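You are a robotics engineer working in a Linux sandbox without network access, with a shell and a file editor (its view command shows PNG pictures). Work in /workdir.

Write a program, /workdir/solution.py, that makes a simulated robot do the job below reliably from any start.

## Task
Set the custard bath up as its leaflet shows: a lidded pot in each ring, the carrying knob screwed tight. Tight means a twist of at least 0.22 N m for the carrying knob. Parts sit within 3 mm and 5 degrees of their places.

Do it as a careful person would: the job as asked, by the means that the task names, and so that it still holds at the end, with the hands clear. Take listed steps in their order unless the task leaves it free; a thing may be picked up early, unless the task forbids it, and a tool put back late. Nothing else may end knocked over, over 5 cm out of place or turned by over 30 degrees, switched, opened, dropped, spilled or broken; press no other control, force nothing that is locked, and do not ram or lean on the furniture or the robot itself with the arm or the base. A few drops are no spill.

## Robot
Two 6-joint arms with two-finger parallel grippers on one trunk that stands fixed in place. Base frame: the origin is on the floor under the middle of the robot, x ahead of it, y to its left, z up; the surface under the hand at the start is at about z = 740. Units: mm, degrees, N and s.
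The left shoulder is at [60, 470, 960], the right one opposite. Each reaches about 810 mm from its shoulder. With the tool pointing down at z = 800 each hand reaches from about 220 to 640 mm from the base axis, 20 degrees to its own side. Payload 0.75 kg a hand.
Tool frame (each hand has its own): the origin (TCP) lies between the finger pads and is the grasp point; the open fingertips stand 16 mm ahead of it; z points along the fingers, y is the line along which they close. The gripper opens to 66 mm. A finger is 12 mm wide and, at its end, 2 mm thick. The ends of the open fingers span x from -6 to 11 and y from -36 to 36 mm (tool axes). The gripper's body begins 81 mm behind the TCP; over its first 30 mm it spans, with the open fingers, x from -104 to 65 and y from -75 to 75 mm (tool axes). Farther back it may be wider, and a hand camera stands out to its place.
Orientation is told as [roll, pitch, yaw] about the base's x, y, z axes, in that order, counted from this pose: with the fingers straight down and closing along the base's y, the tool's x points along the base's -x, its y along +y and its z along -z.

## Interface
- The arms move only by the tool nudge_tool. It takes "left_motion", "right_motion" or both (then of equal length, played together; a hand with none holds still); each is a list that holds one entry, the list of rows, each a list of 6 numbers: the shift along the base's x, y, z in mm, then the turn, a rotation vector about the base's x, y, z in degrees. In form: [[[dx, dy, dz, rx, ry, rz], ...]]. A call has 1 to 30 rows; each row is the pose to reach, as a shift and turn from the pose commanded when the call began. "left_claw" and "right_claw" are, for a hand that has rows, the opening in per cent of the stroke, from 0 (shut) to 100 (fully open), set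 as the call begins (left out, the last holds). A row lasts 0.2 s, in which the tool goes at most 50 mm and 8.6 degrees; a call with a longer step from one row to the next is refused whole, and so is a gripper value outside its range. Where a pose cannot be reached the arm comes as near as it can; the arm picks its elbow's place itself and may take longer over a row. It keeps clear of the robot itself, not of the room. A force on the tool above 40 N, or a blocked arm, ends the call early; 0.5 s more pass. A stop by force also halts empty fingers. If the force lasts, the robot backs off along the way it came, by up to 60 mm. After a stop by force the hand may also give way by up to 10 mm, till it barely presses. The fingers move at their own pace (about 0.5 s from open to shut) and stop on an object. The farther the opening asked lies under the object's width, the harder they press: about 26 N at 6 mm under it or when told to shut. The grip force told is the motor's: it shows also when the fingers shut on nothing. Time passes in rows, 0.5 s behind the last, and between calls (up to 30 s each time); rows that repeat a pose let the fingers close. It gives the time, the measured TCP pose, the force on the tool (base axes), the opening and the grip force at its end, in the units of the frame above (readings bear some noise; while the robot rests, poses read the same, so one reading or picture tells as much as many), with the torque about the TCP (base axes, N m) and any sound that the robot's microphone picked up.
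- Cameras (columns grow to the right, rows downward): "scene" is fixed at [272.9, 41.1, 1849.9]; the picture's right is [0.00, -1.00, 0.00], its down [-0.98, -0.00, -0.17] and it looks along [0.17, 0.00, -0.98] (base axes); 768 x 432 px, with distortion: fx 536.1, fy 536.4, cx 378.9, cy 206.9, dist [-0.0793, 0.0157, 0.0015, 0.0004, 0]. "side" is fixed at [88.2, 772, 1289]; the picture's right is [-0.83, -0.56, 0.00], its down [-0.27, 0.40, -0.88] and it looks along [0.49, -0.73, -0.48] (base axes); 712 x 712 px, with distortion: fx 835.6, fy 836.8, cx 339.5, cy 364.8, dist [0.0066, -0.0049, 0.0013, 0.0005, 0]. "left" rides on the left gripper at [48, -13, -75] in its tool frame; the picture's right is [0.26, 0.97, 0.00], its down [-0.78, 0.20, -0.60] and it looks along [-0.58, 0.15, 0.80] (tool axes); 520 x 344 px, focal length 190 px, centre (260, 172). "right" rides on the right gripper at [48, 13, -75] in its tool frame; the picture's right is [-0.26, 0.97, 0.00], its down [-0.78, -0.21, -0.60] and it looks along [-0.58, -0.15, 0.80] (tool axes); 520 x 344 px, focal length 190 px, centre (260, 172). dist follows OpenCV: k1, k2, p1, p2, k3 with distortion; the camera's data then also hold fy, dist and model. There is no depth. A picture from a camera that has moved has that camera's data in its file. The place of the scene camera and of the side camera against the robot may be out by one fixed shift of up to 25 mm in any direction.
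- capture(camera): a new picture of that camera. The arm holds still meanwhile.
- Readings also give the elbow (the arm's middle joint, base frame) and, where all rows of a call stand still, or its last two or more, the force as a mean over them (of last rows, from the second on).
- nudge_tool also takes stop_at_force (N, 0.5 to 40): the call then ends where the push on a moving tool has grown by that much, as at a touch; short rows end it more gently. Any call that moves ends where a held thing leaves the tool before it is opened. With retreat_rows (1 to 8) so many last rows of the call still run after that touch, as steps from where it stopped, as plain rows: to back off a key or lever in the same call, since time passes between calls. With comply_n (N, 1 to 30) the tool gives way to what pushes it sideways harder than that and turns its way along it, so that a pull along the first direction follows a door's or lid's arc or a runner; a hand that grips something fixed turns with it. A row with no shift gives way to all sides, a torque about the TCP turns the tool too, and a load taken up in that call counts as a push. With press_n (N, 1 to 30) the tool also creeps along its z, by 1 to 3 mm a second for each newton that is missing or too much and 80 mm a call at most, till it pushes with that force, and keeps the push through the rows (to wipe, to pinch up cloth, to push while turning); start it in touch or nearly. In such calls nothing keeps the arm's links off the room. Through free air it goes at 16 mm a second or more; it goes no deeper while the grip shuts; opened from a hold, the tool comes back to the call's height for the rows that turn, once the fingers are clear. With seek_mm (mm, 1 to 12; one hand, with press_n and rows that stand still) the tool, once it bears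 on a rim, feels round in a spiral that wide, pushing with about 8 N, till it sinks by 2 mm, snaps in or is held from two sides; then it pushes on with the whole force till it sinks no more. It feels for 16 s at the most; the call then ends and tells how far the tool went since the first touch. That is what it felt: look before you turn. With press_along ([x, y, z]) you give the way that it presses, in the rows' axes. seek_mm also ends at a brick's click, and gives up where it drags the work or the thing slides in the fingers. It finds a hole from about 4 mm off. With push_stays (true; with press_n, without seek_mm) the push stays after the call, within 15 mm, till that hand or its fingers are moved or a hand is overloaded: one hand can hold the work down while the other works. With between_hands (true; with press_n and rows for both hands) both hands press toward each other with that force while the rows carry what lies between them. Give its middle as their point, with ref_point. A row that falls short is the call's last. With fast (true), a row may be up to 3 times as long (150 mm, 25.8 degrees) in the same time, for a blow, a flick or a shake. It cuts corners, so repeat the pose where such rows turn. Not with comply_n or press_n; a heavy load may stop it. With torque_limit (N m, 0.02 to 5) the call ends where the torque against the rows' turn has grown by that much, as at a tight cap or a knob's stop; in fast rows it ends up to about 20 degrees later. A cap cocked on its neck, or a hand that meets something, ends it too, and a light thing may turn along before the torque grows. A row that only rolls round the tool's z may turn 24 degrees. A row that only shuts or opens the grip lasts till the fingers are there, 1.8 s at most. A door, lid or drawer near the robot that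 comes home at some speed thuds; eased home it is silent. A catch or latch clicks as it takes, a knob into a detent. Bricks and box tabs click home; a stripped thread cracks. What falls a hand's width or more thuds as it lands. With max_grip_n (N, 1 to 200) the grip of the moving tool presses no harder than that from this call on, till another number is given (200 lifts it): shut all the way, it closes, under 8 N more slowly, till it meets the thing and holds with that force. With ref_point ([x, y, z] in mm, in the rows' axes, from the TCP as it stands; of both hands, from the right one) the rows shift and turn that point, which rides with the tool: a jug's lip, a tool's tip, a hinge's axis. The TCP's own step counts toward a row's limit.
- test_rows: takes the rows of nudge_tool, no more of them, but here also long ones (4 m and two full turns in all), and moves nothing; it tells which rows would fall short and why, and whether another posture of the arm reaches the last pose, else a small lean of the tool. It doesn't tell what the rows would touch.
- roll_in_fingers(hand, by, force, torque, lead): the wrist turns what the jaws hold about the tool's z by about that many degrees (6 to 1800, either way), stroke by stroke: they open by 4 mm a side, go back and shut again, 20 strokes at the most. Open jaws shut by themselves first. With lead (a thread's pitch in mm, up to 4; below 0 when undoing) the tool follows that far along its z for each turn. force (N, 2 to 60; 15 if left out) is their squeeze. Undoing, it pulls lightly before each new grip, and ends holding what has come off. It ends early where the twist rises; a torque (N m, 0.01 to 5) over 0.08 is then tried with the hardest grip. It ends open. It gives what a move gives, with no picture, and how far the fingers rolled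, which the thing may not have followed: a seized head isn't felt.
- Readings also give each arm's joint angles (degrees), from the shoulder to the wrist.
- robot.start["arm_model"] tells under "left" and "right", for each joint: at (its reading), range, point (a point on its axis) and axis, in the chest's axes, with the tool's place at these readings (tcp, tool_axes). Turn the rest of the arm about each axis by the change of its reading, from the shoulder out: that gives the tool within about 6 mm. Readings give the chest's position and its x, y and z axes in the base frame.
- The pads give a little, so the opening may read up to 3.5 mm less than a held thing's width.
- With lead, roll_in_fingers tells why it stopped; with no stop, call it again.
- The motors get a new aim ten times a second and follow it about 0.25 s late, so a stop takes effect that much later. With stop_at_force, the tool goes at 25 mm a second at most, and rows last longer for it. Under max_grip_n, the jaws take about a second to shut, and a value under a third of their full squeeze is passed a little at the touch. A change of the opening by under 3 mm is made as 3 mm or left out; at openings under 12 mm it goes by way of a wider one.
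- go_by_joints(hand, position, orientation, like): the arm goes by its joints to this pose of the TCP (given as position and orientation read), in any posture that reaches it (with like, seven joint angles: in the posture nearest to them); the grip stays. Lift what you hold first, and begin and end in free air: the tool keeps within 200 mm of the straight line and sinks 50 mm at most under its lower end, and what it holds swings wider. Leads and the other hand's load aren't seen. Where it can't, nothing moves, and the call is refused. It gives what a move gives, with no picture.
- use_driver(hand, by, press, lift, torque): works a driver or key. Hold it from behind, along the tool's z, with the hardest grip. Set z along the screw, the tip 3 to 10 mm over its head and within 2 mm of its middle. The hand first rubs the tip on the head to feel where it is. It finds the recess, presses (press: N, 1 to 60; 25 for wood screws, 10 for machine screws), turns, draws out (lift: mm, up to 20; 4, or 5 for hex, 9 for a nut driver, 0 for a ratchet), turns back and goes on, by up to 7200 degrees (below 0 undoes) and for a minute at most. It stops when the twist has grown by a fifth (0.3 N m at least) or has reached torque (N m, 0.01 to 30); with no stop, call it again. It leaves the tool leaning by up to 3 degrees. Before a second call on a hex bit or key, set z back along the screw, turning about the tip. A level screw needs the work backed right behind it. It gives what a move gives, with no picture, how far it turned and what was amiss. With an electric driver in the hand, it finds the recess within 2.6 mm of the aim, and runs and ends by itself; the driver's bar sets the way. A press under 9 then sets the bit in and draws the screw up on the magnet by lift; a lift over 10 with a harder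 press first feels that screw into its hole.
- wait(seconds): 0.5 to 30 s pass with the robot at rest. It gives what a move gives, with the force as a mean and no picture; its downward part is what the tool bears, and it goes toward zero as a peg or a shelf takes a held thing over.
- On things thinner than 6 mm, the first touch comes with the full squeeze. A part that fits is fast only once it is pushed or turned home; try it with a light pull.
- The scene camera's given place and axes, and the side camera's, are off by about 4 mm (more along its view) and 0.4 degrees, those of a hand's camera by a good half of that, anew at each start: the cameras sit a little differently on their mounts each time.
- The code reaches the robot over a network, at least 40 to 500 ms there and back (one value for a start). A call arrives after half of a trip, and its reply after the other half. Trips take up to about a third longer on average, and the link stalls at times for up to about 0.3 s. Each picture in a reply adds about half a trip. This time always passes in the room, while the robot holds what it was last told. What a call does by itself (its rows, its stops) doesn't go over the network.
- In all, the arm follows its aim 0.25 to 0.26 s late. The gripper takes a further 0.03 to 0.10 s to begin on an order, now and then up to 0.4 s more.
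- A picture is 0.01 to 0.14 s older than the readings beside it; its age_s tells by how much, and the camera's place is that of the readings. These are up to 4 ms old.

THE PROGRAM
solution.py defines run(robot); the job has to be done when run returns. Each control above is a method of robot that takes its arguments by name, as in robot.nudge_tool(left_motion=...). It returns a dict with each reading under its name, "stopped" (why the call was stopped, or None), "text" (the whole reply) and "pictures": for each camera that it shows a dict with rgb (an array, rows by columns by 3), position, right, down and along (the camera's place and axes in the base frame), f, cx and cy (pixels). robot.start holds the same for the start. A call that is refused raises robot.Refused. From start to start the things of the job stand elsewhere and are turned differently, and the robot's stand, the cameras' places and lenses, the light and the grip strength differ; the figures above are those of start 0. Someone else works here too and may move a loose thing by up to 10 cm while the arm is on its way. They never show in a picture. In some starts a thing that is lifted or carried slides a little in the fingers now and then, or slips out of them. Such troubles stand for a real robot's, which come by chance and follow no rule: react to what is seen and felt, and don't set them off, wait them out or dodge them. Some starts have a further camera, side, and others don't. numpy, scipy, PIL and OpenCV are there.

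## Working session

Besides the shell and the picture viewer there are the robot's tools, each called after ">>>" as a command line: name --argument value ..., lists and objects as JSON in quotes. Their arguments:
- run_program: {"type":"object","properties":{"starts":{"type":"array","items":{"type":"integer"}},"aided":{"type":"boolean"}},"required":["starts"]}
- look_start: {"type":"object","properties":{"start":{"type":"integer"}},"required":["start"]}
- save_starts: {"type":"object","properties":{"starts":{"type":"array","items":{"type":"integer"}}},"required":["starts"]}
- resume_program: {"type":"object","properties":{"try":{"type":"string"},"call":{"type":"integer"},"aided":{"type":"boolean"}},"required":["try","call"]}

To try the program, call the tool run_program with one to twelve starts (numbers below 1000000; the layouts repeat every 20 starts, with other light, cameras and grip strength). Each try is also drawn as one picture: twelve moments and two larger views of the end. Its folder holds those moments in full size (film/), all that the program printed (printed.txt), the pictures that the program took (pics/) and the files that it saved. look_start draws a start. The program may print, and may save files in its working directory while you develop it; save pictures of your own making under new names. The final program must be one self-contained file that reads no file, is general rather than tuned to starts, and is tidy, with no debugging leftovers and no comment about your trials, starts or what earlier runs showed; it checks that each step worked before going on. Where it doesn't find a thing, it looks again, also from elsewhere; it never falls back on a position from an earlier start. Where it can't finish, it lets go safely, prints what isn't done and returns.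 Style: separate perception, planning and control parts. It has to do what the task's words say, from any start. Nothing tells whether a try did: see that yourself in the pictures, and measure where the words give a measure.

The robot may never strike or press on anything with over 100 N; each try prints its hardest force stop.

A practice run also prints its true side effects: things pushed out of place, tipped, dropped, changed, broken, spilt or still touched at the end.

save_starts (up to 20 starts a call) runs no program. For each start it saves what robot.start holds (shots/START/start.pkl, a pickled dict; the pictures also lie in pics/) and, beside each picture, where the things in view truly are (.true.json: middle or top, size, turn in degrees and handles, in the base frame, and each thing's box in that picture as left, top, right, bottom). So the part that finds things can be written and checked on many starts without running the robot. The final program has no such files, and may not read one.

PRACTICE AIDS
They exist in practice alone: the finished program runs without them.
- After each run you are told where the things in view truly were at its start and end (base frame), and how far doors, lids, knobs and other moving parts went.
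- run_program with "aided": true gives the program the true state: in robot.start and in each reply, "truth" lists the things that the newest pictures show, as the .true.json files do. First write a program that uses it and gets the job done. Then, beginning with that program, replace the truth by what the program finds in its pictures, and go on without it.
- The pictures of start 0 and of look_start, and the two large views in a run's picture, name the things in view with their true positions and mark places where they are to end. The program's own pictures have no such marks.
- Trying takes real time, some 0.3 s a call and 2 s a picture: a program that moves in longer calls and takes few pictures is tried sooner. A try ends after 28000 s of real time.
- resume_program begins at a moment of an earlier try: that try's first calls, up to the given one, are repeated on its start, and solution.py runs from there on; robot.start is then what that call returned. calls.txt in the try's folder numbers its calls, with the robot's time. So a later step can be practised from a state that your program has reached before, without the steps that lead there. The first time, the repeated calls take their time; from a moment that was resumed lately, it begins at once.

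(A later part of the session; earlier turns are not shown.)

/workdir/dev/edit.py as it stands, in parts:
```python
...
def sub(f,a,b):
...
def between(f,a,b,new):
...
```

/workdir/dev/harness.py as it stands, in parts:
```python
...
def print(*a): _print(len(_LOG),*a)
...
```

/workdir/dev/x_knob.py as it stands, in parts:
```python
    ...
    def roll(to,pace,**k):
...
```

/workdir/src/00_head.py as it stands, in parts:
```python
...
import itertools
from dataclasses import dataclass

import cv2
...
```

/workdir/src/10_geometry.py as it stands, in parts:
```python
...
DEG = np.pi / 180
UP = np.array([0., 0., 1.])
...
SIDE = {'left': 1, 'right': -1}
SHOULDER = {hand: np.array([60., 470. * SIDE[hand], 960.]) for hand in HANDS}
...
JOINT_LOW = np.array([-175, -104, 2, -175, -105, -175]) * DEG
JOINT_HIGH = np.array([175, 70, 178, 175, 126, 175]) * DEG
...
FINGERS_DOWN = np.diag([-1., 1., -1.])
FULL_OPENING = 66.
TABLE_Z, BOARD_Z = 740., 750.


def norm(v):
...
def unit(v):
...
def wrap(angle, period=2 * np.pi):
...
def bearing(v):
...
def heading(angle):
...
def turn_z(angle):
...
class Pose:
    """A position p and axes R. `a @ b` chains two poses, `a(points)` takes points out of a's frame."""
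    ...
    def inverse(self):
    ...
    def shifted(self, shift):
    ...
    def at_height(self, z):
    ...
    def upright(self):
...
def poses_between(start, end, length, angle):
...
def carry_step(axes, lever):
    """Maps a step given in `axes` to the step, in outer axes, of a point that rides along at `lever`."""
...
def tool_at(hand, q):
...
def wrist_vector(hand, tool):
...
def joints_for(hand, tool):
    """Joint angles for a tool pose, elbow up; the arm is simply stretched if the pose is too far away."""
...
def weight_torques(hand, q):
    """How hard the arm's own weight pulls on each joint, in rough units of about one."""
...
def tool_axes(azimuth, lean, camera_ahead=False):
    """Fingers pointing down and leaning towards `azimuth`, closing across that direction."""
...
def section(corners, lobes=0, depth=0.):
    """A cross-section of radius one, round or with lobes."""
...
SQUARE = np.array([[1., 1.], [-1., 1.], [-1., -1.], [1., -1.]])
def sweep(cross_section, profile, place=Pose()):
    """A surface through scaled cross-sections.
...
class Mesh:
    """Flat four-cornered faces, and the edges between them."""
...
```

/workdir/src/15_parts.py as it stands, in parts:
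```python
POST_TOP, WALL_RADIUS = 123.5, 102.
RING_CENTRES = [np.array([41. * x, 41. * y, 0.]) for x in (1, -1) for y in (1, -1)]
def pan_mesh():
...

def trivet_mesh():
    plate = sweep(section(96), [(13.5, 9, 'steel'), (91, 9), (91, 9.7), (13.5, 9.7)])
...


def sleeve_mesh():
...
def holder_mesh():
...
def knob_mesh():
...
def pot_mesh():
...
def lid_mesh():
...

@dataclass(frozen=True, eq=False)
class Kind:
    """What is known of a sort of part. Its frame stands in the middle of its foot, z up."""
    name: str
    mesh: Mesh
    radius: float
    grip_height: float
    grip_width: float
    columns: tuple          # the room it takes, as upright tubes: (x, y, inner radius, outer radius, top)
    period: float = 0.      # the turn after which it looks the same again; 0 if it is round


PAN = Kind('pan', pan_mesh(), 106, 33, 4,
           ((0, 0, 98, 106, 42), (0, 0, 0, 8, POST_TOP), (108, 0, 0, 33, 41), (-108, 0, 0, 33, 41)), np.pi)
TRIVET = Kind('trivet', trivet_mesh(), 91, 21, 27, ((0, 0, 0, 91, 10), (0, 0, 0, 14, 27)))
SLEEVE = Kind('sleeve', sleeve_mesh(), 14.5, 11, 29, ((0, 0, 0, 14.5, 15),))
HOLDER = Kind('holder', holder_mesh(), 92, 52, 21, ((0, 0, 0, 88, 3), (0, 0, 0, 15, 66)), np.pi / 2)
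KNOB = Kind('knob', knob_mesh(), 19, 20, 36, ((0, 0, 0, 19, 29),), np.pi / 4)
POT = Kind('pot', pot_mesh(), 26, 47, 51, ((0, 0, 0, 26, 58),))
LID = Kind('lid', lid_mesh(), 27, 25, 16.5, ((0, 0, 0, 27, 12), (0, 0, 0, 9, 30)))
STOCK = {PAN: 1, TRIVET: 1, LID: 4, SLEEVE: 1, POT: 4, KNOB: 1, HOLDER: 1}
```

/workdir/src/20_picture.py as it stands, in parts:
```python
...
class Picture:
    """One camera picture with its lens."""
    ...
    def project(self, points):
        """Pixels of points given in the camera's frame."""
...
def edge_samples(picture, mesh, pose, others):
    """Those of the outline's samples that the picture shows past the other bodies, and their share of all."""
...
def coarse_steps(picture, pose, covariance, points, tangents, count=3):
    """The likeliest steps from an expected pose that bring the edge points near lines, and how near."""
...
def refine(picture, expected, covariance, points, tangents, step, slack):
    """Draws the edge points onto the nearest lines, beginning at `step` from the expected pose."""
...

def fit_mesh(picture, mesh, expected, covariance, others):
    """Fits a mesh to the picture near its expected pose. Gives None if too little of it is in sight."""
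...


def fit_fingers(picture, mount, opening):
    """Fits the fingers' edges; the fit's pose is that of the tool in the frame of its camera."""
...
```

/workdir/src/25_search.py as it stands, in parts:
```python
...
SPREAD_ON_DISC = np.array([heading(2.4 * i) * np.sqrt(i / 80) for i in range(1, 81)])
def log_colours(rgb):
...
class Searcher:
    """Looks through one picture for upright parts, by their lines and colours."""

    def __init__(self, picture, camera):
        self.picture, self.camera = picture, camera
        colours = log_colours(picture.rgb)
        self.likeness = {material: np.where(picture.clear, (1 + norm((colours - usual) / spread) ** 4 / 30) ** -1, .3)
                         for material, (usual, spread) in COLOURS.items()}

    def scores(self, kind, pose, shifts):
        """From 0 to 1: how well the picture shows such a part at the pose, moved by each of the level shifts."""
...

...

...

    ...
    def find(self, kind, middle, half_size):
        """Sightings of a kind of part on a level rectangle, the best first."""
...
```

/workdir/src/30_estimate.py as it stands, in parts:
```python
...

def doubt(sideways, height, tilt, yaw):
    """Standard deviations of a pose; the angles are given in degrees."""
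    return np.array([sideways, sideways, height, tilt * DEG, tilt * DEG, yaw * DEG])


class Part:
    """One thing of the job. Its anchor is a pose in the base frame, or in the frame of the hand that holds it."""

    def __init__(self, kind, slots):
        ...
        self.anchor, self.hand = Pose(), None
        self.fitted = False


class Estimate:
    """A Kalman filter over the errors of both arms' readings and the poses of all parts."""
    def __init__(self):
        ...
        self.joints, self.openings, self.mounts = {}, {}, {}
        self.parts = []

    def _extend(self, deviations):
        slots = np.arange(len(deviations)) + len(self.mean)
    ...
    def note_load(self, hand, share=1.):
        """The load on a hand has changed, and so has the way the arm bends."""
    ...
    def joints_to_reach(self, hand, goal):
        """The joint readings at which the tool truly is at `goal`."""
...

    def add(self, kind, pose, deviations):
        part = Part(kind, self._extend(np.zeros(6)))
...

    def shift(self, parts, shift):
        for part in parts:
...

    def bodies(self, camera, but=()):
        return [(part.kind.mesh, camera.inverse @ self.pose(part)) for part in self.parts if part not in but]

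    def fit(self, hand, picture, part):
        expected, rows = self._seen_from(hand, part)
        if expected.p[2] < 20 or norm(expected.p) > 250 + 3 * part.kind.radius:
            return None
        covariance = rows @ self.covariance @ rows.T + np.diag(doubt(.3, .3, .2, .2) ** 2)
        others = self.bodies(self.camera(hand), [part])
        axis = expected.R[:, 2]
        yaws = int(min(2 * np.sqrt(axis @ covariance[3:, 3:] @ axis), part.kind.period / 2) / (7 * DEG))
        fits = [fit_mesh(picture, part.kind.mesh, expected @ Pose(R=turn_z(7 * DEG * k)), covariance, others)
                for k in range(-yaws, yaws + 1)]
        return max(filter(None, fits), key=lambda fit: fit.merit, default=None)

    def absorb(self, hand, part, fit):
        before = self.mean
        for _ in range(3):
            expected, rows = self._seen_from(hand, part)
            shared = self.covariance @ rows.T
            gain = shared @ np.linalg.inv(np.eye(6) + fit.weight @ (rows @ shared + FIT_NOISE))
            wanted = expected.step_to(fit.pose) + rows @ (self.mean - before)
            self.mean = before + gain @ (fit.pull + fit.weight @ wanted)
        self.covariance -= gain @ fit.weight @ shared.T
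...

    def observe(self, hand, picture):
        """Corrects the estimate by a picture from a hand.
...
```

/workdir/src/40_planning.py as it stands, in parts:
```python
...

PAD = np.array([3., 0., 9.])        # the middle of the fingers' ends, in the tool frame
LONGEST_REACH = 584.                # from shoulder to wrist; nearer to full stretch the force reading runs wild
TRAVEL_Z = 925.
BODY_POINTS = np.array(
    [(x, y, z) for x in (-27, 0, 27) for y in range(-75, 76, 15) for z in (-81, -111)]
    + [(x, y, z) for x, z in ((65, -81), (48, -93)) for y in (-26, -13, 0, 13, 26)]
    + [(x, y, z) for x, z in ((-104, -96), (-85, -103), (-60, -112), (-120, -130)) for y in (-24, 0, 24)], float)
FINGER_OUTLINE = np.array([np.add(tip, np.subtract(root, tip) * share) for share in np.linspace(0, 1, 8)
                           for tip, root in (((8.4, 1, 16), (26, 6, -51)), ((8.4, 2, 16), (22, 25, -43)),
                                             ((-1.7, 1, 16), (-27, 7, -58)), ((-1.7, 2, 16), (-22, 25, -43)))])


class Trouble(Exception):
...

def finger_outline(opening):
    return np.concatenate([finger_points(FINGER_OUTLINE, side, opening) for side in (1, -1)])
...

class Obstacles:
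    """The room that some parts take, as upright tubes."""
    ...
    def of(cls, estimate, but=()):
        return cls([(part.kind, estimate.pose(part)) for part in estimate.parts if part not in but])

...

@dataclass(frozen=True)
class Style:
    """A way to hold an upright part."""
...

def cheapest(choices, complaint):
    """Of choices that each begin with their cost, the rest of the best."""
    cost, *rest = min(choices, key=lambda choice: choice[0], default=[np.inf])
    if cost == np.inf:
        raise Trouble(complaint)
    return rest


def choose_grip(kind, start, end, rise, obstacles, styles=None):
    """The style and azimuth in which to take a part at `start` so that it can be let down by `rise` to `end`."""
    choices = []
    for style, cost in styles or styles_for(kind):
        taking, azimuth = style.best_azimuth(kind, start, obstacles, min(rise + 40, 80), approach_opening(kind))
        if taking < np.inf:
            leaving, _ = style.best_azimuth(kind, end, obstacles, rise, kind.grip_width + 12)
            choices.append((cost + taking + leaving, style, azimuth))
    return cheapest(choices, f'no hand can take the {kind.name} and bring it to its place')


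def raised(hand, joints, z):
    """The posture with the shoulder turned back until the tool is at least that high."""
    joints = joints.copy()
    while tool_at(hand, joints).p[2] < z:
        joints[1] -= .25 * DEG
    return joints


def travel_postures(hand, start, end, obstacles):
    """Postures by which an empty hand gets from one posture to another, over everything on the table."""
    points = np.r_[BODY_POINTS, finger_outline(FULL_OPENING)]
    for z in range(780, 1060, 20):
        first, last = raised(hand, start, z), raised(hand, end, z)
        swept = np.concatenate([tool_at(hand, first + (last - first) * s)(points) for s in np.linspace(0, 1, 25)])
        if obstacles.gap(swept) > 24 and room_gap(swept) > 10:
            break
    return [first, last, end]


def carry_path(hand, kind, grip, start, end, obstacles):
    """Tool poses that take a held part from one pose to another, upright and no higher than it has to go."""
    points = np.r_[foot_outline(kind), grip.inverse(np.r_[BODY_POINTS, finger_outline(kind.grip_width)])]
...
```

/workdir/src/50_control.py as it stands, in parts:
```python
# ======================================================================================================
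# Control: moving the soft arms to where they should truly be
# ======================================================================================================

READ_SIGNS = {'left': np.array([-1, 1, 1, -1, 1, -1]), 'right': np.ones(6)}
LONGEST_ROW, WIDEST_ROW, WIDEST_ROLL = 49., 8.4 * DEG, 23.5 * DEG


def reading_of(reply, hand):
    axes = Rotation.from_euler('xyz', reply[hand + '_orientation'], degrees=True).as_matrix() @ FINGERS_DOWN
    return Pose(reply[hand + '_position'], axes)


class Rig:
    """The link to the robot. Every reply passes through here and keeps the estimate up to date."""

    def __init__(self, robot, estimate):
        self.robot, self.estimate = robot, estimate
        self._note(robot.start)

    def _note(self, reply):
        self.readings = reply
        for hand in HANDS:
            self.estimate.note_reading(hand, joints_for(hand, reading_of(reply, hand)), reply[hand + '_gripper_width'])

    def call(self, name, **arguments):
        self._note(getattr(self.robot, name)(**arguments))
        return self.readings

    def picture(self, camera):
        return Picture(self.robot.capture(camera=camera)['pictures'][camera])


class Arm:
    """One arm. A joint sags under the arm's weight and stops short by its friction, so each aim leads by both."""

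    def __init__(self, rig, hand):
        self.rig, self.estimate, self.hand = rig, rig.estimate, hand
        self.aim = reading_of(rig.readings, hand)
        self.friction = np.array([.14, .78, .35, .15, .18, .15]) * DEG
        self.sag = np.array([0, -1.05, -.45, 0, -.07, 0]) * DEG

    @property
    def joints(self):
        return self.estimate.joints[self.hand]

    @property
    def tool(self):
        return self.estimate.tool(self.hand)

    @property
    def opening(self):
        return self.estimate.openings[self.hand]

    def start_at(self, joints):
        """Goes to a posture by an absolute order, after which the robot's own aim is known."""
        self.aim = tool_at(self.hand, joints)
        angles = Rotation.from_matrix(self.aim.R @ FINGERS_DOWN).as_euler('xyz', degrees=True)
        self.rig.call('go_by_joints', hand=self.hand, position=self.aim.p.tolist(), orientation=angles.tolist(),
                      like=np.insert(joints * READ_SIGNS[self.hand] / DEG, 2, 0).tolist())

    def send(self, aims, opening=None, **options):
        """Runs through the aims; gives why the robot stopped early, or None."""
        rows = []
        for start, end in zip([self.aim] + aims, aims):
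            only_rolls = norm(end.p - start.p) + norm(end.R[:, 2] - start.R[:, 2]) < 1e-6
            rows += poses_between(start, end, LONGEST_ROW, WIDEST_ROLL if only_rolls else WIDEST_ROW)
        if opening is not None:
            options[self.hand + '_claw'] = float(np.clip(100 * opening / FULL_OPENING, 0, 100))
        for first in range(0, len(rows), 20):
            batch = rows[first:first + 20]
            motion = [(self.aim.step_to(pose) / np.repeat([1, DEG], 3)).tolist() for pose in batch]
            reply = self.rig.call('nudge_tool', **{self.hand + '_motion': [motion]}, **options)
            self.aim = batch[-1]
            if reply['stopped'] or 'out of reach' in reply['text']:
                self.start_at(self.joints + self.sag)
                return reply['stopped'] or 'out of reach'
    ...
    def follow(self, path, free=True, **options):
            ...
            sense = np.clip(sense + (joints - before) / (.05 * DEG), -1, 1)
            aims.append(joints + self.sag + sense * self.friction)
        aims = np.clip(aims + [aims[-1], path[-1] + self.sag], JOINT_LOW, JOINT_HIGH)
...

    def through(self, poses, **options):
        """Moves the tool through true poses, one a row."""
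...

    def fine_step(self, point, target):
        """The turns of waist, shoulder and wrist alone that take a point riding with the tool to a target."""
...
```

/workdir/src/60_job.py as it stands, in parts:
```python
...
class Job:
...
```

View /workdir/dev/a.png

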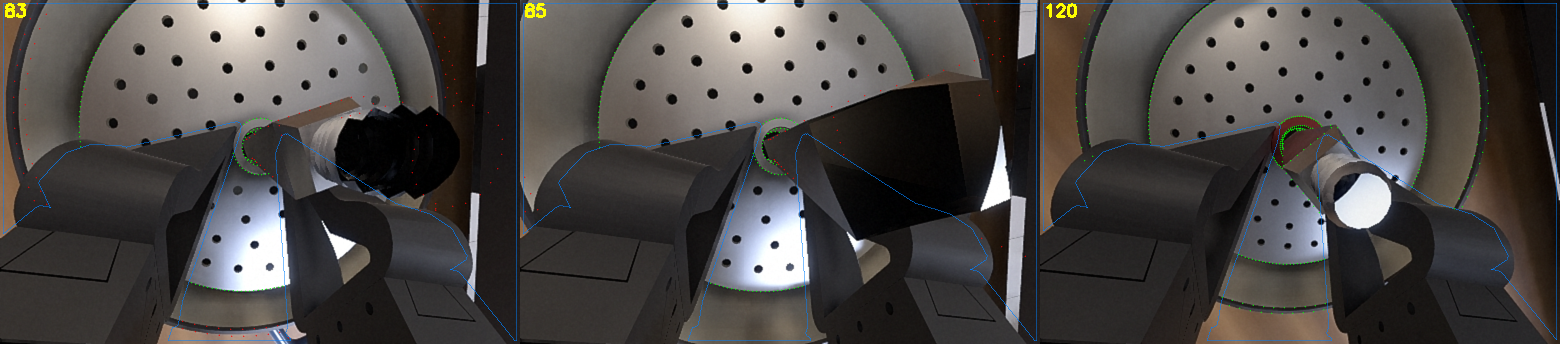

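View /workdir/dev/b.png

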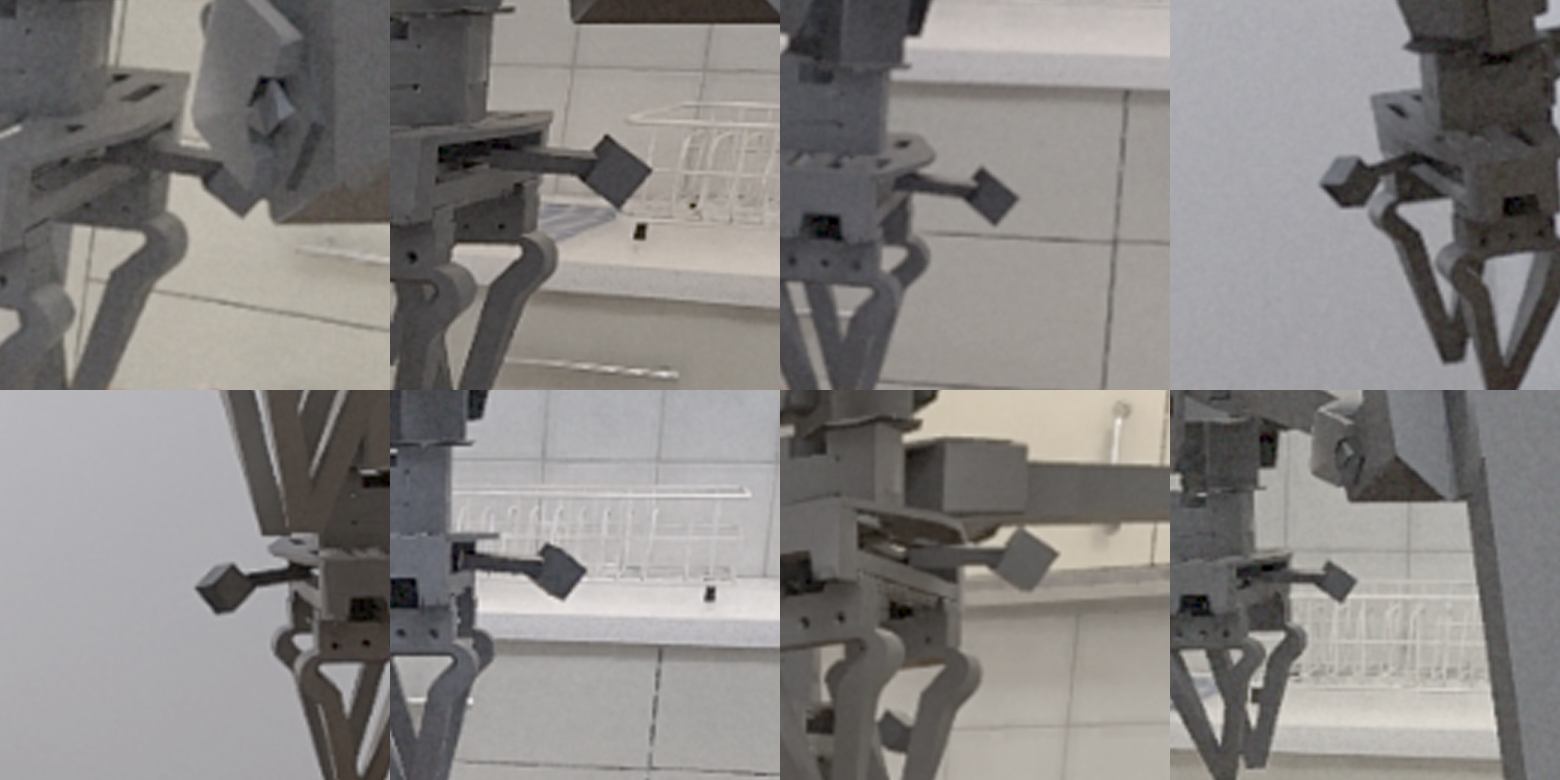

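```bash
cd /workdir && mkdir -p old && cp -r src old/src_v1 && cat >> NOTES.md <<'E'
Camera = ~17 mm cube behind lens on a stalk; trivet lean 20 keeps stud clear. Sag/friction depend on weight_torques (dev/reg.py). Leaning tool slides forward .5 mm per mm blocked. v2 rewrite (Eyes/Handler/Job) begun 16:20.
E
cat > /tmp/e.py <<'E'
import sys; sys.path.insert(0,'/workdir/dev')
from edit import *
# ---------------- parts
f='15_parts.py'
sub(f,'''def trivet_mesh''','''def post_end_mesh():
    """The post as it shows from above, through the trivet's bore."""
    return Mesh(sweep(SQUARE, [(5.6, 90, 'steel'), (5.6, 107.9), (0, 108)]),
                sweep(section(16), [(3.3, 122.5, 'steel'), (3.3, POST_TOP), (0, POST_TOP)]))


def trivet_mesh''')
between(f,"PAN = Kind(",None,'''PAN = Kind('pan', pan_mesh(), 106, 33, 4.3, ((0, 0, 98, 106, 42), (0, 0, 0, 8.5, 110), (0, 0, 0, 4, POST_TOP),
                                            (108, 0, 0, 33, 41), (-108, 0, 0, 33, 41)), np.pi)
TRIVET = Kind('trivet', trivet_mesh(), 91, 21, 26.4, ((0, 0, 0, 14, 27), (0, 0, 0, 91, 10)))
SLEEVE = Kind('sleeve', sleeve_mesh(), 14.5, 11, 27.3, ((0, 0, 0, 14.5, 15),))
HOLDER = Kind('holder', holder_mesh(), 92, 52, 20.5, ((0, 0, 0, 15, 66), (0, 0, 0, 28, 3),
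                                                      *((x, y, 28.5, 34, 3) for x, y, _ in RING_CENTRES)), np.pi / 2)
KNOB = Kind('knob', knob_mesh(), 19, 20, 36.3, ((0, 0, 0, 19, 29),), np.pi / 4)
POT = Kind('pot', pot_mesh(), 26, 47, 51, ((0, 0, 0, 26, 58),))
LID = Kind('lid', lid_mesh(), 27, 25, 15.4, ((0, 0, 0, 9, 30), (0, 0, 0, 27, 12)))
STOCK = {PAN: 1, TRIVET: 1, LID: 4, SLEEVE: 1, POT: 4, KNOB: 1, HOLDER: 1}
POST_END = post_end_mesh()
''')
sub(f,"    columns: tuple          # the room it takes, as upright tubes: (x, y, inner radius, outer radius, top)",
"    columns: tuple          # its room, as tubes (x, y, inner radius, outer radius, top); the first one is gripped")
sub(f,"    grip_width: float\n","    grip_width: float       # as the gripper reads it\n")
# ---------------- picture
f='20_picture.py'
between(f,"def fit_mesh(","def fit_fingers",'''def fit_mesh(picture, mesh, expected, covariance, others, least_share):
    """Fits a mesh to the picture near its expected pose. Gives None if too little of it is in sight."""
    points, tangents, share = edge_samples(picture, mesh, expected, others)
    if len(points) < 14 or share < least_share:
        return None
    steps, slack = coarse_steps(picture, expected, covariance, points, tangents)
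    fits = []
    for step in steps:
        if norm(step[:3]) > 1.5:
            points, tangents, share = edge_samples(picture, mesh, expected.moved(step), others)
        if len(points) >= 14 and share > max(least_share, .35 * (norm(step[:3]) > 8)):
            fits.append(refine(picture, expected, covariance, points, tangents, step, slack))
    return max(fits, key=lambda fit: fit.merit, default=None)


''')
# ---------------- search
f='25_search.py'
sub(f,'''    def __init__(self, picture, camera):
        self.picture, self.camera = picture, camera
        colours = log_colours(picture.rgb)
''','''    def __init__(self, picture, camera):
        self.picture, self.camera = picture, camera
        self.colours = colours = log_colours(picture.rgb)
''')
sub(f,'''    def scores(self''','''    def _cells(self, points):
        return self.picture.cells(self.picture.project(self.camera.inverse(points)))

    def accept_ground(self, place, radius):
        """Within this circle a part may stand on anything; elsewhere it has bare wood around it."""
        rows, columns = self._cells([place + radius * heading(a) for a in np.arange(0, 360, 15) * DEG])
        cv2.fillConvexPoly(self.likeness['wood'], np.c_[columns, rows].astype(np.int32), 1.)

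    def roughness(self, place, radius):
        """About zero where a level disc shows nothing but bare wood of one shade."""
        cells = self._cells(place + SPREAD_ON_DISC * radius)
        return self.colours[cells].std(0).sum() + 1 - self.likeness['wood'][cells].mean()

    def scores(self''')
sub(f,"np.where(picture.clear, (1 + norm((colours - usual) / spread) ** 4 / 30) ** -1, .3)","np.where(picture.clear, 30 / (30 + norm((colours - usual) / spread) ** 4), .3)")
# ---------------- estimate
f='30_estimate.py'
sub(f,'''        self.fitted = False
''','''        self.lost = True        # where it is isn't known
        self.fitted = False     # it is in its place in the bath
''')
sub(f,'''        self.parts = []

    def _extend''','''        self.parts = [Part(kind, self._extend(np.zeros(6))) for kind, count in STOCK.items() for _ in range(count)]
        self.scene_camera = Part(None, self._extend(doubt(14, 14, 0, .5)))

    def _extend''')
sub(f,'''def doubt(sideways, height, tilt, yaw):
    """Standard deviations of a pose; the angles are given in degrees."""
    return np.array([sideways, sideways, height, tilt * DEG, tilt * DEG, yaw * DEG])
''','''def doubt(sideways, height, tilt, yaw):
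    """Standard deviations of a pose; the angles are given in degrees."""
    return np.array([sideways, sideways, height, tilt * DEG, tilt * DEG, yaw * DEG])


FIT_NOISE = np.diag(doubt(.15, .2, .25, .25) ** 2)
''')
s=open(f).read(); s=s.replace('_riding','riding'); open(f,'w').write(s)
between(f,"    def add(self","    def shift(",'''    @property
    def known(self):
        return [part for part in self.parts if not part.lost]

    @property
    def bath(self):
        return [part for part in self.parts if part.fitted or part.kind is PAN]

    def first(self, kind):
        return next(part for part in self.parts if part.kind is kind)

    def following(self, base, point):
        """How the step of a point that is fixed to a standing part follows from the unknowns."""
        rows = np.zeros((6, len(self.mean)))
        rows[:, base.slots] = carry_step(np.eye(3), point - self.pose(base).p)
        return rows

    def put(self, part, pose, deviations, follows=None, hand=None):
        """Starts a part's estimate afresh at a pose in the base frame.

        `follows` tells how that pose's error depends on the other unknowns. From now on the part rides with `hand`.
        """
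        frame = self.tool(hand).inverse if hand else Pose()
        part.anchor, part.hand, part.lost = frame @ pose, hand, False
        self.mean[part.slots] = 0
        self.covariance[part.slots] = self.covariance[:, part.slots] = 0
        if follows is not None:
            self.covariance[part.slots] = follows @ self.covariance
            self.covariance[:, part.slots] = self.covariance @ follows.T
        self.loosen([part], deviations)

''')
between(f,"    def bodies(self","    def absorb(",'''    def bodies(self, camera, but=()):
        return [(part.kind.mesh, camera.inverse @ self.pose(part)) for part in self.known if part not in but]

    def _fit(self, hand, picture, part):
        """The best fit of a part from several starting poses along its most doubtful turn; None if out of sight."""
        expected, rows = self._seen_from(hand, part)
        if expected.p[2] < 20 or norm(expected.p) > 250 + 3 * part.kind.radius:
            return None
        covariance = rows @ self.covariance @ rows.T + np.diag(doubt(.3, .3, .2, .2) ** 2)
        visible_turns = expected.R[:, :3 if part.kind.period else 2]
        variances, axes = np.linalg.eigh(visible_turns.T @ covariance[3:, 3:] @ visible_turns)
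        stride = covariance[:, 3:] @ visible_turns @ axes[:, -1] / variances[-1] * 6 * DEG
        count = min(int(2 * np.sqrt(variances[-1]) / (6 * DEG)), 4)
        others = self.bodies(self.camera(hand), [part])
        least_share = .15 if part.hand or part in self.bath else .4
        for mesh in [part.kind.mesh] + [POST_END] * (part.kind is PAN and self.first(TRIVET).hand == hand):
            fits = [fit_mesh(picture, mesh, expected.moved(stride * k), covariance, others, least_share)
                    for k in range(-count, count + 1)]
            if any(fits):
                return max(filter(None, fits), key=lambda fit: fit.merit)
        return None

''')
sub(f,"    def absorb(","    def _absorb(")
between(f,"    def observe(",None,'''    def observe(self, hand, picture, parts):
        """Corrects the estimate by a picture from a hand.

        Gives for each of the parts that is in sight whether it was found about where it was expected.
        """
        found = {}
        waiting = sorted(parts, key=lambda part: -part.kind.radius / norm(self._seen_from(hand, part)[0].p))
        for least_support in (.7, .55):
            for part in waiting:
                fit = self._fit(hand, picture, part)
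                if fit is not None:
                    found[part] = fit.support > least_support and fit.surprise < 5
                    if found[part]:
                        self._absorb(hand, part, fit)
            waiting = [part for part in waiting if not found.get(part)]
        return found

    def seek(self, hand, picture, parts, deviations, pivot=None):
        """Looks farther afield for parts that may have moved together. Gives whether any of them was found."""
        before = self.covariance.copy()
        self.loosen(parts, deviations, pivot)
        if any(self.observe(hand, picture, parts).values()):
            return True
        self.covariance = before
        return False
''')
open('35_eyes.py','w').write('''TABLE_MIDDLE, TABLE_HALF = np.array([460., 0., 0.]), (270, 560)
LEAST_SCORE = {PAN: .52, TRIVET: .58, LID: .57, SLEEVE: .55, POT: .56, KNOB: .65, HOLDER: .3}


class Eyes:
    """Takes the pictures and keeps the estimate true to them."""

    def __init__(self, robot, estimate):
        self.robot, self.estimate = robot, estimate
        self.overview = None

    def _picture(self, camera):
        return Picture(self.robot.capture(camera=camera)['pictures'][camera])

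    def _hand_picture(self, hand):
        picture = self._picture(hand)
        self.estimate.cover_fingers(hand, picture)
        return picture

    def calibrate(self, hand):
        """Finds how a hand's camera sits, from the fingers in its picture."""
        picture = self._picture(hand)
        mount = tool_at(hand, self.estimate.joints[hand]).inverse @ picture.given_pose
        fit = fit_fingers(picture, mount, self.estimate.openings[hand])
        self.estimate.mounts[hand] = fit.pose.inverse
        return fit.support > .8

    def look(self, hand, *groups):
        """Takes a picture from a hand. Gives for each group of parts, which move as one, whether it is seen."""
        estimate, picture = self.estimate, self._hand_picture(hand)
        pinch = estimate.tool(hand) @ Pose(PAD)
        for part in estimate.parts:
            if part.hand == hand:
                estimate.loosen([part], np.r_[.5, .1, .5, np.array([.5, 1.2, .4]) * DEG], pinch)
        found = estimate.observe(hand, picture, estimate.known)

        def seen(group):
            if any(map(found.get, group)):
                return True
            if group[0].hand:
                return estimate.seek(hand, picture, group, np.r_[3, .3, 3, np.array([3, 12, 2]) * DEG], pinch)
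            return estimate.seek(hand, picture, group, doubt(5, 0, 0, 4))

        return [seen(group) for group in groups]

    def view_scene(self):
        picture, camera = self._picture('scene'), self.estimate.scene_camera
        camera.anchor = picture.given_pose
        self.overview = Searcher(picture, self.estimate.pose(camera))

    def in_pan(self, place):
        pan = self.estimate.first(PAN)
        return not pan.lost and norm((place - self.estimate.pose(pan).p)[:2]) < PAN.radius

    def overview_shows(self, part):
        place = self.estimate.pose(part).p
        return any(sighting.score > LEAST_SCORE[part.kind] and norm(sighting.pose.p - place) < 14
                   for sighting in self.overview.find(part.kind, place, (0, 0)))

    def search_overview(self):
        self._search(self.overview, TABLE_MIDDLE, TABLE_HALF,
                     lambda point: self.estimate.following(self.estimate.scene_camera, point))

    def search_below(self, hand):
        camera = self.estimate.camera(hand)
        ray = camera.R @ (0, -.45, 1)
        middle = (camera.p + ray * (BOARD_Z - camera.p[2]) / ray[2]) * (1, 1, 0)
        self._search(Searcher(self._hand_picture(hand), camera), middle, (170, 170),
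                     lambda point: self.estimate.riding(hand, point))

    def _search(self, searcher, middle, half_size, follows):
        """Looks for the lost parts. `follows` tells how a point's error depends on that of the camera."""
        estimate = self.estimate
        for kind in STOCK:
            lost = [part for part in estimate.parts if part.lost and part.kind is kind]
            level = TABLE_Z if kind is PAN else BOARD_Z
            for sighting in searcher.find(kind, middle + UP * level, half_size) if lost else []:
                place = sighting.pose.p
                free = all(norm((place - estimate.pose(part).p)[:2]) > .7 * (kind.radius + part.kind.radius)
                           for part in estimate.known)
                if lost and free and sighting.score > LEAST_SCORE[kind]:
                    rows, ray = follows(place), place - searcher.camera.p
                    rows[:3] -= np.outer(ray / ray[2], rows[2])
                    rows[3:5] = 0
                    self._place(lost.pop(), sighting.pose, rows)

    def _place(self, part, pose, follows):
        estimate = self.estimate
        if part.kind is not PAN:
            estimate.put(part, pose, doubt(4, 4, .3, {HOLDER: 5, KNOB: 13}.get(part.kind, 0)), follows)
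            return
        change = pose @ estimate.pose(part).inverse
        estimate.put(part, pose, doubt(4, .3, .1, 4), follows)
        for rider in estimate.bath[1:]:
            moved = change @ estimate.pose(rider)
            estimate.put(rider, moved, doubt(1, .5, .3, 1), estimate.following(part, moved.p))
''')
sub('10_geometry.py',"FULL_OPENING = 66.\n","FULL_OPENING = 66.\nPAD = np.array([3., 0., 9.])        # the middle of the fingers' ends, in the tool frame\n")
# ---------------- planning
f='40_planning.py'
between(f,"PAD = np.array","FINGER_OUTLINE =",'''LONGEST_REACH = 584.                # from shoulder to wrist; nearer to full stretch the force reading runs wild
CLEAR_Z = 905.                      # a tool this high is above everything
ROLL_PAD = np.array([0., 0., 6.])   # where the pads cross the axis of the wrist's roll
LENS = np.array([48., 13., -75.])
CAMERA_AXES = np.array([(-.26, .97, 0), (-.78, -.21, -.6), (-.58, -.15, .8)])
# The right hand's gripper body, bracket and camera in its tool frame; the left hand is its mirror image.
BODY_POINTS = np.array(
    [(x, y, z) for x in (-27, 0, 24) for y in range(-75, 76, 15) for z in (-81, -111)]
    + [(x, y, z) for x, z in ((-104, -96), (-85, -103), (-60, -112), (-120, -130)) for y in (-24, 0, 24)]
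    + [LENS + (x, y, z) @ CAMERA_AXES for x in (-9, 0, 9) for y in (-9, 9) for z in (1, -17)], float)
''')
sub(f,'''def finger_outline(''','''def body_outline(hand):
    return BODY_POINTS * (1, -SIDE[hand], 1)


def sight_line(hand):
    return np.linspace(PAD, LENS * (1, -SIDE[hand], 1), 7)


def finger_outline(''')
sub(f,"for part in estimate.parts if part not in but])","for part in estimate.known if part not in but])")
between(f,"@dataclass(frozen=True)\nclass Style",None,'''def cheapest(choices, complaint):
    """Of choices that each begin with their cost, the rest of the best."""
    cost, *rest = min(choices, key=lambda choice: choice[0], default=[np.inf])
    if cost == np.inf:
        raise Trouble(complaint)
    return rest if len(rest) > 1 else rest[0]


@dataclass(frozen=True)
class Hold:
    """A part in a hand; `grip` is the part's pose in the tool frame."""
    hand: str
    kind: Kind
    grip: Pose

    @classmethod
    def leaning(cls, hand, kind, lean, camera_ahead, pad=PAD):
        """The hold in which the fingers lean towards the part's x and `pad` lies on the part's axis."""
        axes = tool_axes(0, lean, camera_ahead)
        return cls(hand, kind, Pose(UP * kind.grip_height - axes @ pad, axes).inverse)

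    def tool(self, place, yaw):
        """The tool's pose when the part stands upright at `place`."""
        return Pose(place, turn_z(yaw)) @ self.grip.inverse

    def cost(self, place, yaw, obstacles, rise, opening):
        """How awkward it is to hold the part there and to take it up and down by `rise`."""
        tool = self.tool(place, yaw)
        cost = (posture_cost(self.hand, tool) + posture_cost(self.hand, tool.shifted(UP * rise))) / 2
        if cost == np.inf:
            return cost
        if self.kind in (POT, LID):
            cost += (max(25 - obstacles.gap(tool(sight_line(self.hand)[3:])), 0) / 12) ** 2
        body, itself = tool(body_outline(self.hand)), Obstacles([(self.kind, Pose(place))])
        return (cost + crowding_cost(min(obstacles.gap(body), itself.gap(body), room_gap(body)))
                + crowding_cost(obstacles.gap(tool(finger_outline(opening)) + UP * 6)))

    def best_yaw(self, pose, obstacles, rise, opening):
        """The least cost at a pose, and its yaw; any yaw will do unless the part is square."""
        yaws = pose.yaw + np.arange(4) * np.pi / 2 if self.kind is HOLDER else np.arange(0, 360, 10) * DEG
        return min((self.cost(pose.p, yaw, obstacles, rise, opening), yaw) for yaw in yaws)


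def holds_for(kind):
    """The ways to hold a kind of part, each with a cost. A lean lets the camera look through a part's bore."""
    best_lean, ahead = (20, True) if kind in (TRIVET, SLEEVE) else (0, False)
    weight = 8 if kind is TRIVET else 1
    return [(Hold.leaning(hand, kind, lean * DEG, side), weight * ((lean - best_lean) ** 2 / 400 + .5 * (side != ahead)))
            for hand in HANDS for lean in range(0, 56, 5) for side in (False, True) if lean or not side]


def rolling_holds(kind):
    """The holds in which the wrist's roll turns a part about its own axis."""
    return [(Hold.leaning(hand, kind, 0, False, ROLL_PAD), 0) for hand in HANDS]


def grip_choices(holds, start, end, rise, obstacles):
    """Cost, hold and yaw of each way to take a part at `start` so that it can be let down by `rise` to `end`."""
    choices = []
    for hold, cost in holds:
        taking, yaw = hold.best_yaw(start, obstacles, 50, approach_opening(hold.kind))
        if taking < np.inf:
            cost += taking + hold.best_yaw(end, obstacles, rise, release_opening(hold.kind))[0]
            choices += [(cost, hold, yaw)] * bool(cost < np.inf)
    return choices


def choose_rim_grip(start, end, obstacles):
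    """The hold and yaw in which to pinch the pan's near wall, so that a finger draws it from `start` to `end`."""
    way = unit(end - start)
    inward = way * np.sign(way[0])
    choices = []
    for hand, lean, ahead, quarter in itertools.product(HANDS, range(0, 51, 5), (False, True), (1, -1)):
        yaw = bearing(inward) + quarter * np.pi / 2
        side = tool_axes(yaw, 0, ahead)[:, 1] @ inward
        hold = Hold.leaning(hand, PAN, lean * DEG, ahead, PAD + (0, side * WALL_RADIUS, 0))
        cost = sum(hold.cost(place, yaw, obstacles, 50, approach_opening(PAN)) for place in (start, end))
        choices.append((cost + (lean / 30) ** 2, hold, yaw))
    return cheapest(choices, 'no hand can draw the pan near')


def choose_push(start, end, obstacles):
    """The hold and yaw in which both open fingers lie against the pan's wall and push it from `start` to `end`."""
    yaw, choices = bearing(end - start), []
    for hand, lean in itertools.product(HANDS, np.arange(5, 31, 5) * DEG):
        hold = Hold.leaning(hand, PAN, lean, True, PAD + PAN.radius * tool_axes(0, lean, True)[0])
        choices.append((sum(hold.cost(place, yaw, obstacles, 50, FULL_OPENING)
                            for place in (start - 12 * heading(yaw), end)), hold, yaw))
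    return cheapest(choices, 'no hand can push the pan')


def headroom(hand, tool):
    """How far a tool can go straight up."""
    wrist = wrist_vector(hand, tool)
    return max(np.sqrt(max((LONGEST_REACH + 6) ** 2 - norm(wrist[:2]) ** 2, 0)) - wrist[2], 0)


def raised(hand, joints, z):
    """The posture with the shoulder turned back until the tool is at least that high."""
    joints = joints.copy()
    while tool_at(hand, joints).p[2] < z:
        joints[1] -= .25 * DEG
    return joints


def travel_postures(hand, start, end, obstacles):
    """Postures by which an empty hand gets from one posture to another, over everything on the table."""
    points = np.r_[body_outline(hand), finger_outline(FULL_OPENING), finger_outline(25)]
    for z in range(860, 1060, 20):
        first, last = raised(hand, start, z), raised(hand, end, z)
        swept = np.concatenate([tool_at(hand, first + (last - first) * s)(points) for s in np.linspace(0, 1, 25)])
        if obstacles.gap(swept) > 24 and room_gap(swept) > 10:
            break
    return [first, last, end]


def search_postures(hand):
    """Postures from which a hand's camera sees its half of the table."""
    return [joints_for(hand, Pose(SHOULDER[hand] + reach * heading(-SIDE[hand] * angle * DEG) - 10 * UP,
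                                  tool_axes(-SIDE[hand] * angle * DEG, 20 * DEG)))
            for reach, angle in ((380, 10), (540, 10), (540, 40), (380, 45))]


def carry_path(hold, start, end, obstacles):
    """Tool poses that take a held part from one pose to another, upright and no higher than it has to go."""
    hand, body = hold.hand, body_outline(hold.hand)
    points = np.r_[foot_outline(hold.kind), hold.grip.inverse(np.r_[body, finger_outline(hold.kind.grip_width)])]
    way = (end.p - start.p) * (1, 1, 0)
    aside = np.cross(UP, unit(way))
    choices = []
    for extra, bow, late in itertools.product((0, 1, -1), (0, 50, -50, 100, -100), (1, 3)):
        spin = wrap(end.yaw - start.yaw) + extra * 2 * np.pi
        shares = np.linspace(0, 1, int(max((norm(way) + late * abs(bow)) / 14, abs(spin) / (6 * DEG))) + 3)
        stations = [Pose(start.p + way * s + aside * bow * np.sin(np.pi * s ** late), turn_z(start.yaw + spin * s))
                    for s in shares]
        rolls = np.array([joints_for(hand, pose @ hold.grip.inverse)[5] for pose in stations])
        if abs(np.diff(rolls)).max() > 1 or abs(rolls).max() > JOINT_HIGH[5] - 5 * DEG:
            continue
        margins = [8 + min(norm((pose.p - start.p)[:2]), norm((pose.p - end.p)[:2]), 48) / 6 for pose in stations]
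        needs = np.array([max(pose.p[2] + obstacles.lift_needed(pose(points), margin, 15), BOARD_Z + 20)
                          for pose, margin in zip(stations, margins)])
        needs[0], needs[-1] = max(needs[0], start.p[2]), max(needs[-1], end.p[2])
        heights = np.minimum(np.maximum.accumulate(needs), np.maximum.accumulate(needs[::-1])[::-1])
        apart = abs(np.subtract.outer(np.arange(len(shares)), np.arange(len(shares))))
        heights = (heights - 12 * np.maximum(apart - 1, 0)).max(1)
        tools = [pose.at_height(z) @ hold.grip.inverse for pose, z in zip(stations, heights)]
        if all(norm(wrist_vector(hand, t)) < LONGEST_REACH + 8 and room_gap(t(body)) > 0 for t in tools):
            choices.append((heights.max() + len(tools), tools))
    tools = cheapest(choices, f'there is no way to carry the {hold.kind.name}')
    return gentle_rows([start @ hold.grip.inverse] + tools + [end @ hold.grip.inverse])


def gentle_rows(corners):
    """Poses along a path, one a row, in steps that are short at both ends."""
    poses = [pose for a, b in zip(corners, corners[1:]) for pose in poses_between(a, b, 1, .35 * DEG)]
    rows, done = [], 0
    while done < len(poses):
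        done += min(4 + done // 2, 2 + (len(poses) - done) // 3, 18)
        rows.append(poses[min(done, len(poses)) - 1])
    return rows


def pan_lane_gap(pan_pose, spot, obstacles):
    """How near the pan comes to anything as it slides to a spot."""
    outline = np.array([(x, y, 0) + heading(a) * outer for x, y, _, outer, _ in PAN.columns
                        for a in np.linspace(0, 2 * np.pi, 40)])
    stations = poses_between(pan_pose, Pose(spot, pan_pose.R), 15, 1)
    return obstacles.gap(np.concatenate([pose(outline) for pose in stations]))


def work_spot(pan_pose, obstacles):
    """A place between the arms, where both reach all of the pan, that it can be slid to."""
    spots = [np.array([342., y, TABLE_Z]) for y in range(-60, 41, 10)]
    return min(spots, key=lambda spot: abs(spot[1] + 15) + 6 * max(20 - pan_lane_gap(pan_pose, spot, obstacles), 0))


def resting_spots(hold, obstacles, roughness):
    """Bare places, the best first, at which a part can stand and be taken in this hold."""
    choices = []
    for x, y in itertools.product(range(280, 561, 35), range(120, 441, 35)):
        place = np.array([x, SIDE[hold.hand] * y, TABLE_Z])
        cost, _ = hold.best_yaw(Pose(place), obstacles, 50, approach_opening(hold.kind))
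        room = obstacles.gap(place[None]) - hold.kind.radius
        choices.append((cost + crowding_cost(room - 30) + 20 * roughness(place, hold.kind.radius + 30), place))
    return [place for cost, place in sorted(choices, key=lambda choice: choice[0]) if cost < np.inf]
''')
sub(f,'''class Obstacles:''','''def release_opening(kind):
    return kind.grip_width + 14


class Obstacles:''')
# ---------------- control
f='50_control.py'
between(f,"READ_SIGNS =","def reading_of",'''READ_SIGNS = {'left': np.array([-1, 1, 1, -1, 1, -1]), 'right': np.ones(6)}
LONGEST_ROW, WIDEST_ROW, WIDEST_ROLL = 49., 8.4 * DEG, 23.5 * DEG
# How far each joint stays behind its aim: by friction, and for each unit of the arm's weight by sag and more friction.
FRICTION = np.array([.11, .39, .22, .09, .15, .17]) * DEG
LOAD_SAG = np.array([0, -.59, -.55, -.35, -.4, 0]) * DEG
LOAD_FRICTION = np.array([0, .26, .18, .1, .3, 0]) * DEG


''')
between(f,"    def picture(self, camera)","class Arm:","\n")
sub(f,'''        self.friction = np.array([.14, .78, .35, .15, .18, .15]) * DEG
        self.sag = np.array([0, -1.05, -.45, 0, -.07, 0]) * DEG
''','''        self.friction, self.sag = FRICTION.copy(), np.zeros(6)
''')
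sub(f,'''    def start_at(self''','''    @property
    def twist(self):
        """The torque, in N m, that resists a roll about the tool's z."""
        return -self.tool.R[:, 2] @ self.rig.readings[self.hand + '_ft_torque']

    def _lead(self, joints, sense=0):
        """The aim at which the joints come to these readings, if they arrive in this sense."""
        load = weight_torques(self.hand, joints)
        lead = self.sag + LOAD_SAG * load + sense * (self.friction + LOAD_FRICTION * abs(load))
        return np.clip(joints + lead, JOINT_LOW, JOINT_HIGH)

    def start_at(self''')
sub(f,"self.start_at(self.joints + self.sag)","self.start_at(self._lead(self.joints))")
between(f,"            aims.append(joints + self.sag + sense","    def through(",'''            aims.append(self._lead(joints, sense))
        aims += [aims[-1], self._lead(path[-1])]
        stopped = self.send([tool_at(self.hand, joints) for joints in aims], **options)
        if free and not stopped:
            short = np.clip(path[-1] - self.joints, -.5 * DEG, .5 * DEG)
            self.sag += .12 * short
            self.friction = np.maximum(self.friction + .07 * short * sense, 0)
        return stopped

''')
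between(f,"    def fine_step(",None,'''    def roll(self, angle, pace, **options):
        """Turns the wrist's last joint alone, by `pace` a row."""
        count = int(abs(angle) / pace) + 1
        return self.send([self.aim @ Pose(R=turn_z(angle * (i + 1) / count)) for i in range(count)], **options)

    def slacken(self):
        """Stops pressing on whatever the tool touches."""
        self.send([tool_at(self.hand, self._lead(self.joints))] * 2)

    def set_fingers(self, opening):
        self.send([self.aim] * 4, opening)
''')
open('55_handling.py','w').write('''@dataclass
class Seat:
    """Where a part belongs: at an offset from another part, or from the base frame's origin if there is none.

    It has to go down by `depth` from its first touch, and may come to rest `play` higher or lower.
    """
    base: Part
    offset: np.ndarray
    depth: float
    play: float = 2.5

    def pose(self, estimate):
        return (estimate.pose(self.base).upright() if self.base else Pose()) @ Pose(self.offset)


class Handler:
    """Takes, carries and sets down parts under the eyes' guidance."""

    def __init__(self, rig, eyes):
        self.eyes, self.estimate = eyes, rig.estimate
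        self.arms = {hand: Arm(rig, hand) for hand in HANDS}

    # -- empty hands

    def rise(self, arm, height):
        height = min(height, headroom(arm.hand, tool_at(arm.hand, arm.joints)))
        if height > 3:
            arm.line(arm.tool.shifted(UP * height), 8 if height < 40 else 16)

    def _swing_over(self, arm, joints):
        self.rise(arm, CLEAR_Z - arm.tool.p[2])
        for posture in travel_postures(arm.hand, arm.joints, joints, Obstacles.of(self.estimate)):
            if abs(posture - arm.joints).max() > 1.5 * DEG and arm.swing(posture):
                raise Trouble(f'the {arm.hand} arm was stopped on its way')

    def park(self, but=None):
        for hand, arm in self.arms.items():
            if arm is not but and abs(arm.joints - rest_joints(hand)).max() > 10 * DEG:
                self._swing_over(arm, rest_joints(hand))

    def travel(self, arm, joints):
        self.park(but=arm)
        self._swing_over(arm, joints)

    def hover_over(self, arm, goal, height):
        """Takes an empty hand to a place above a tool pose."""
        lifted = goal.shifted(UP * min(height, headroom(arm.hand, goal) - 20))
        self.travel(arm, raised(arm.hand, self.estimate.joints_to_reach(arm.hand, lifted), goal.p[2] + height))

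    def expect(self, arm, *groups):
        """Looks from a hand and insists on seeing each group of parts."""
        for group, seen in zip(groups, self.eyes.look(arm.hand, *groups)):
            if not seen:
                raise Trouble(f'the {group[0].kind.name} is not where it should be')

    def reach(self, arm, goal, name):
        """Goes the last way to a tool pose, which nothing should be in."""
        arm.line(goal, 7)
        if 1.3 < norm(arm.tool(PAD) - goal(PAD)) < 5:
            arm.line(goal)
        if norm(arm.tool(PAD) - goal(PAD)) > 3:
            raise Trouble(f'something stops the fingers at the {name}')

    def approach(self, part, hold, yaw, opening, stand_off=0.):
        """Brings the open fingers into a hold on a standing part, or that far short of it."""
        kind, estimate, arm = part.kind, self.estimate, self.arms[hold.hand]
        group = estimate.bath if kind is PAN else [part]
        estimate.loosen(group, doubt(3, 0, 0, 2))
        first_yaw, top = estimate.pose(part).yaw, kind.columns[0][4] - kind.grip_height + 8

        def goal():
            pose = estimate.pose(part)
            place = pose(UP * kind.grip_height) - UP * kind.grip_height - stand_off * heading(yaw)
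            return hold.tool(place, yaw + (kind is HOLDER) * wrap(pose.yaw - first_yaw))

        self.hover_over(arm, goal(), top + 60)
        self.eyes.look(arm.hand, group)
        arm.line(goal().shifted(UP * min(top + 35, headroom(arm.hand, goal()))), opening=opening)
        self.expect(arm, group)
        arm.line(goal().shifted(UP * (top + 6)))
        self.expect(arm, group)
        self.reach(arm, goal(), kind.name)
        return arm

    def pinch(self, arm, kind):
        arm.set_fingers(0)
        if abs(arm.opening - kind.grip_width) > 3.5:
            arm.set_fingers(approach_opening(kind))
            raise Trouble(f'the fingers missed the {kind.name}')

    # -- hands that hold a part

    def grasp(self, arm, part):
        self.pinch(arm, part.kind)
        pose, across = self.estimate.pose(part), arm.tool.R[:, 1]
        centred = pose.shifted(across * (across @ (arm.tool.p - pose(UP * part.kind.grip_height))))
        self.estimate.put(part, centred, doubt(1, 1, 1.5, 4 if part.kind is KNOB else 1.5), hand=arm.hand)

    def holds(self, arm, part):
        """Whether the part is still between the fingers. If not, it counts as lost."""
        if arm.opening < part.kind.grip_width - 8:
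            self.estimate.put(part, self.estimate.pose(part).upright(), doubt(0, 0, 0, 0))
            part.lost = True
        return not part.lost

    def _check_hold(self, arm, part, *others):
        if not self.holds(arm, part):
            raise Trouble(f'the {part.kind.name} slipped out of the fingers')
        self.expect(arm, [part], *others)
        return Hold(arm.hand, part.kind, self.estimate.grip(part))

    def take(self, part, hold, yaw):
        arm = self.approach(part, hold, yaw, approach_opening(part.kind))
        self.grasp(arm, part)
        self.rise(arm, 22)
        self.estimate.note_load(arm.hand, 2)
        return arm

    def carry(self, arm, part, seat):
        """Carries a held part to just above its seat. Gives the yaw in which it is to go in."""
        estimate, obstacles, rise = self.estimate, Obstacles.of(self.estimate, [part]), seat.depth + 18
        for _ in range(3):
            hold, pose = self._check_hold(arm, part), seat.pose(estimate)
            yaw = cheapest([hold.best_yaw(pose, obstacles, rise, release_opening(part.kind))],
                           f'the {part.kind.name} cannot be set down as it is held')
            path = carry_path(hold, estimate.pose(part), Pose(pose.p + UP * rise, turn_z(yaw)), obstacles)
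            if not arm.through(path):
                return yaw
        raise Trouble(f'the {arm.hand} arm was stopped as it carried the {part.kind.name}')

    def tool_over(self, arm, part, seat, yaw, height):
        """The tool pose in which a held part is at a height over its seat."""
        pose = seat.pose(self.estimate)
        if part.kind is HOLDER and seat.base:
            yaw += wrap(pose.yaw - yaw, HOLDER.period)
        return Hold(arm.hand, part.kind, self.estimate.grip(part)).tool(pose.p + UP * height, yaw)

    def offset(self, part, seat):
        return self.estimate.pose(part).p - seat.pose(self.estimate).p

    def _line_up(self, arm, part, seat, yaw):
        """Looks and corrects until the held part hangs straight, just above its seat."""
        bath = [self.estimate.bath] if seat.base else []
        self._check_hold(arm, part)
        for _ in range(3):
            arm.line(self.tool_over(arm, part, seat, yaw, seat.depth + 5), 6)
            self._check_hold(arm, part, *bath)
            if norm(self.offset(part, seat)[:2]) < 1.6 and self.estimate.pose(part).tilt < 2 * DEG:
                return

    def _sink(self, arm, part, seat, yaw):
        """Lets a held part down in short stretches, so that it never presses hard. Gives whether it got home."""
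        height = seat.depth + 2
        while height > -3 and self.holds(arm, part):
            height = max(height - (9 if height > seat.depth - 30 else 17), -3)
            height = height if height > 1 else -3
            arm.line(self.tool_over(arm, part, seat, yaw, height), 5, free=False)
            if self.offset(part, seat)[2] > max(height + 4.5, seat.play):
                return False
        return True

    def lower(self, arm, part, seat, yaw):
        """Lets a held part down into its seat; where it catches, lifts it and tries again."""
        for _ in range(4):
            self._line_up(arm, part, seat, yaw)
            home = self._sink(arm, part, seat, yaw)
            self.estimate.loosen(self.estimate.bath, doubt(.7, 0, 0, .7))
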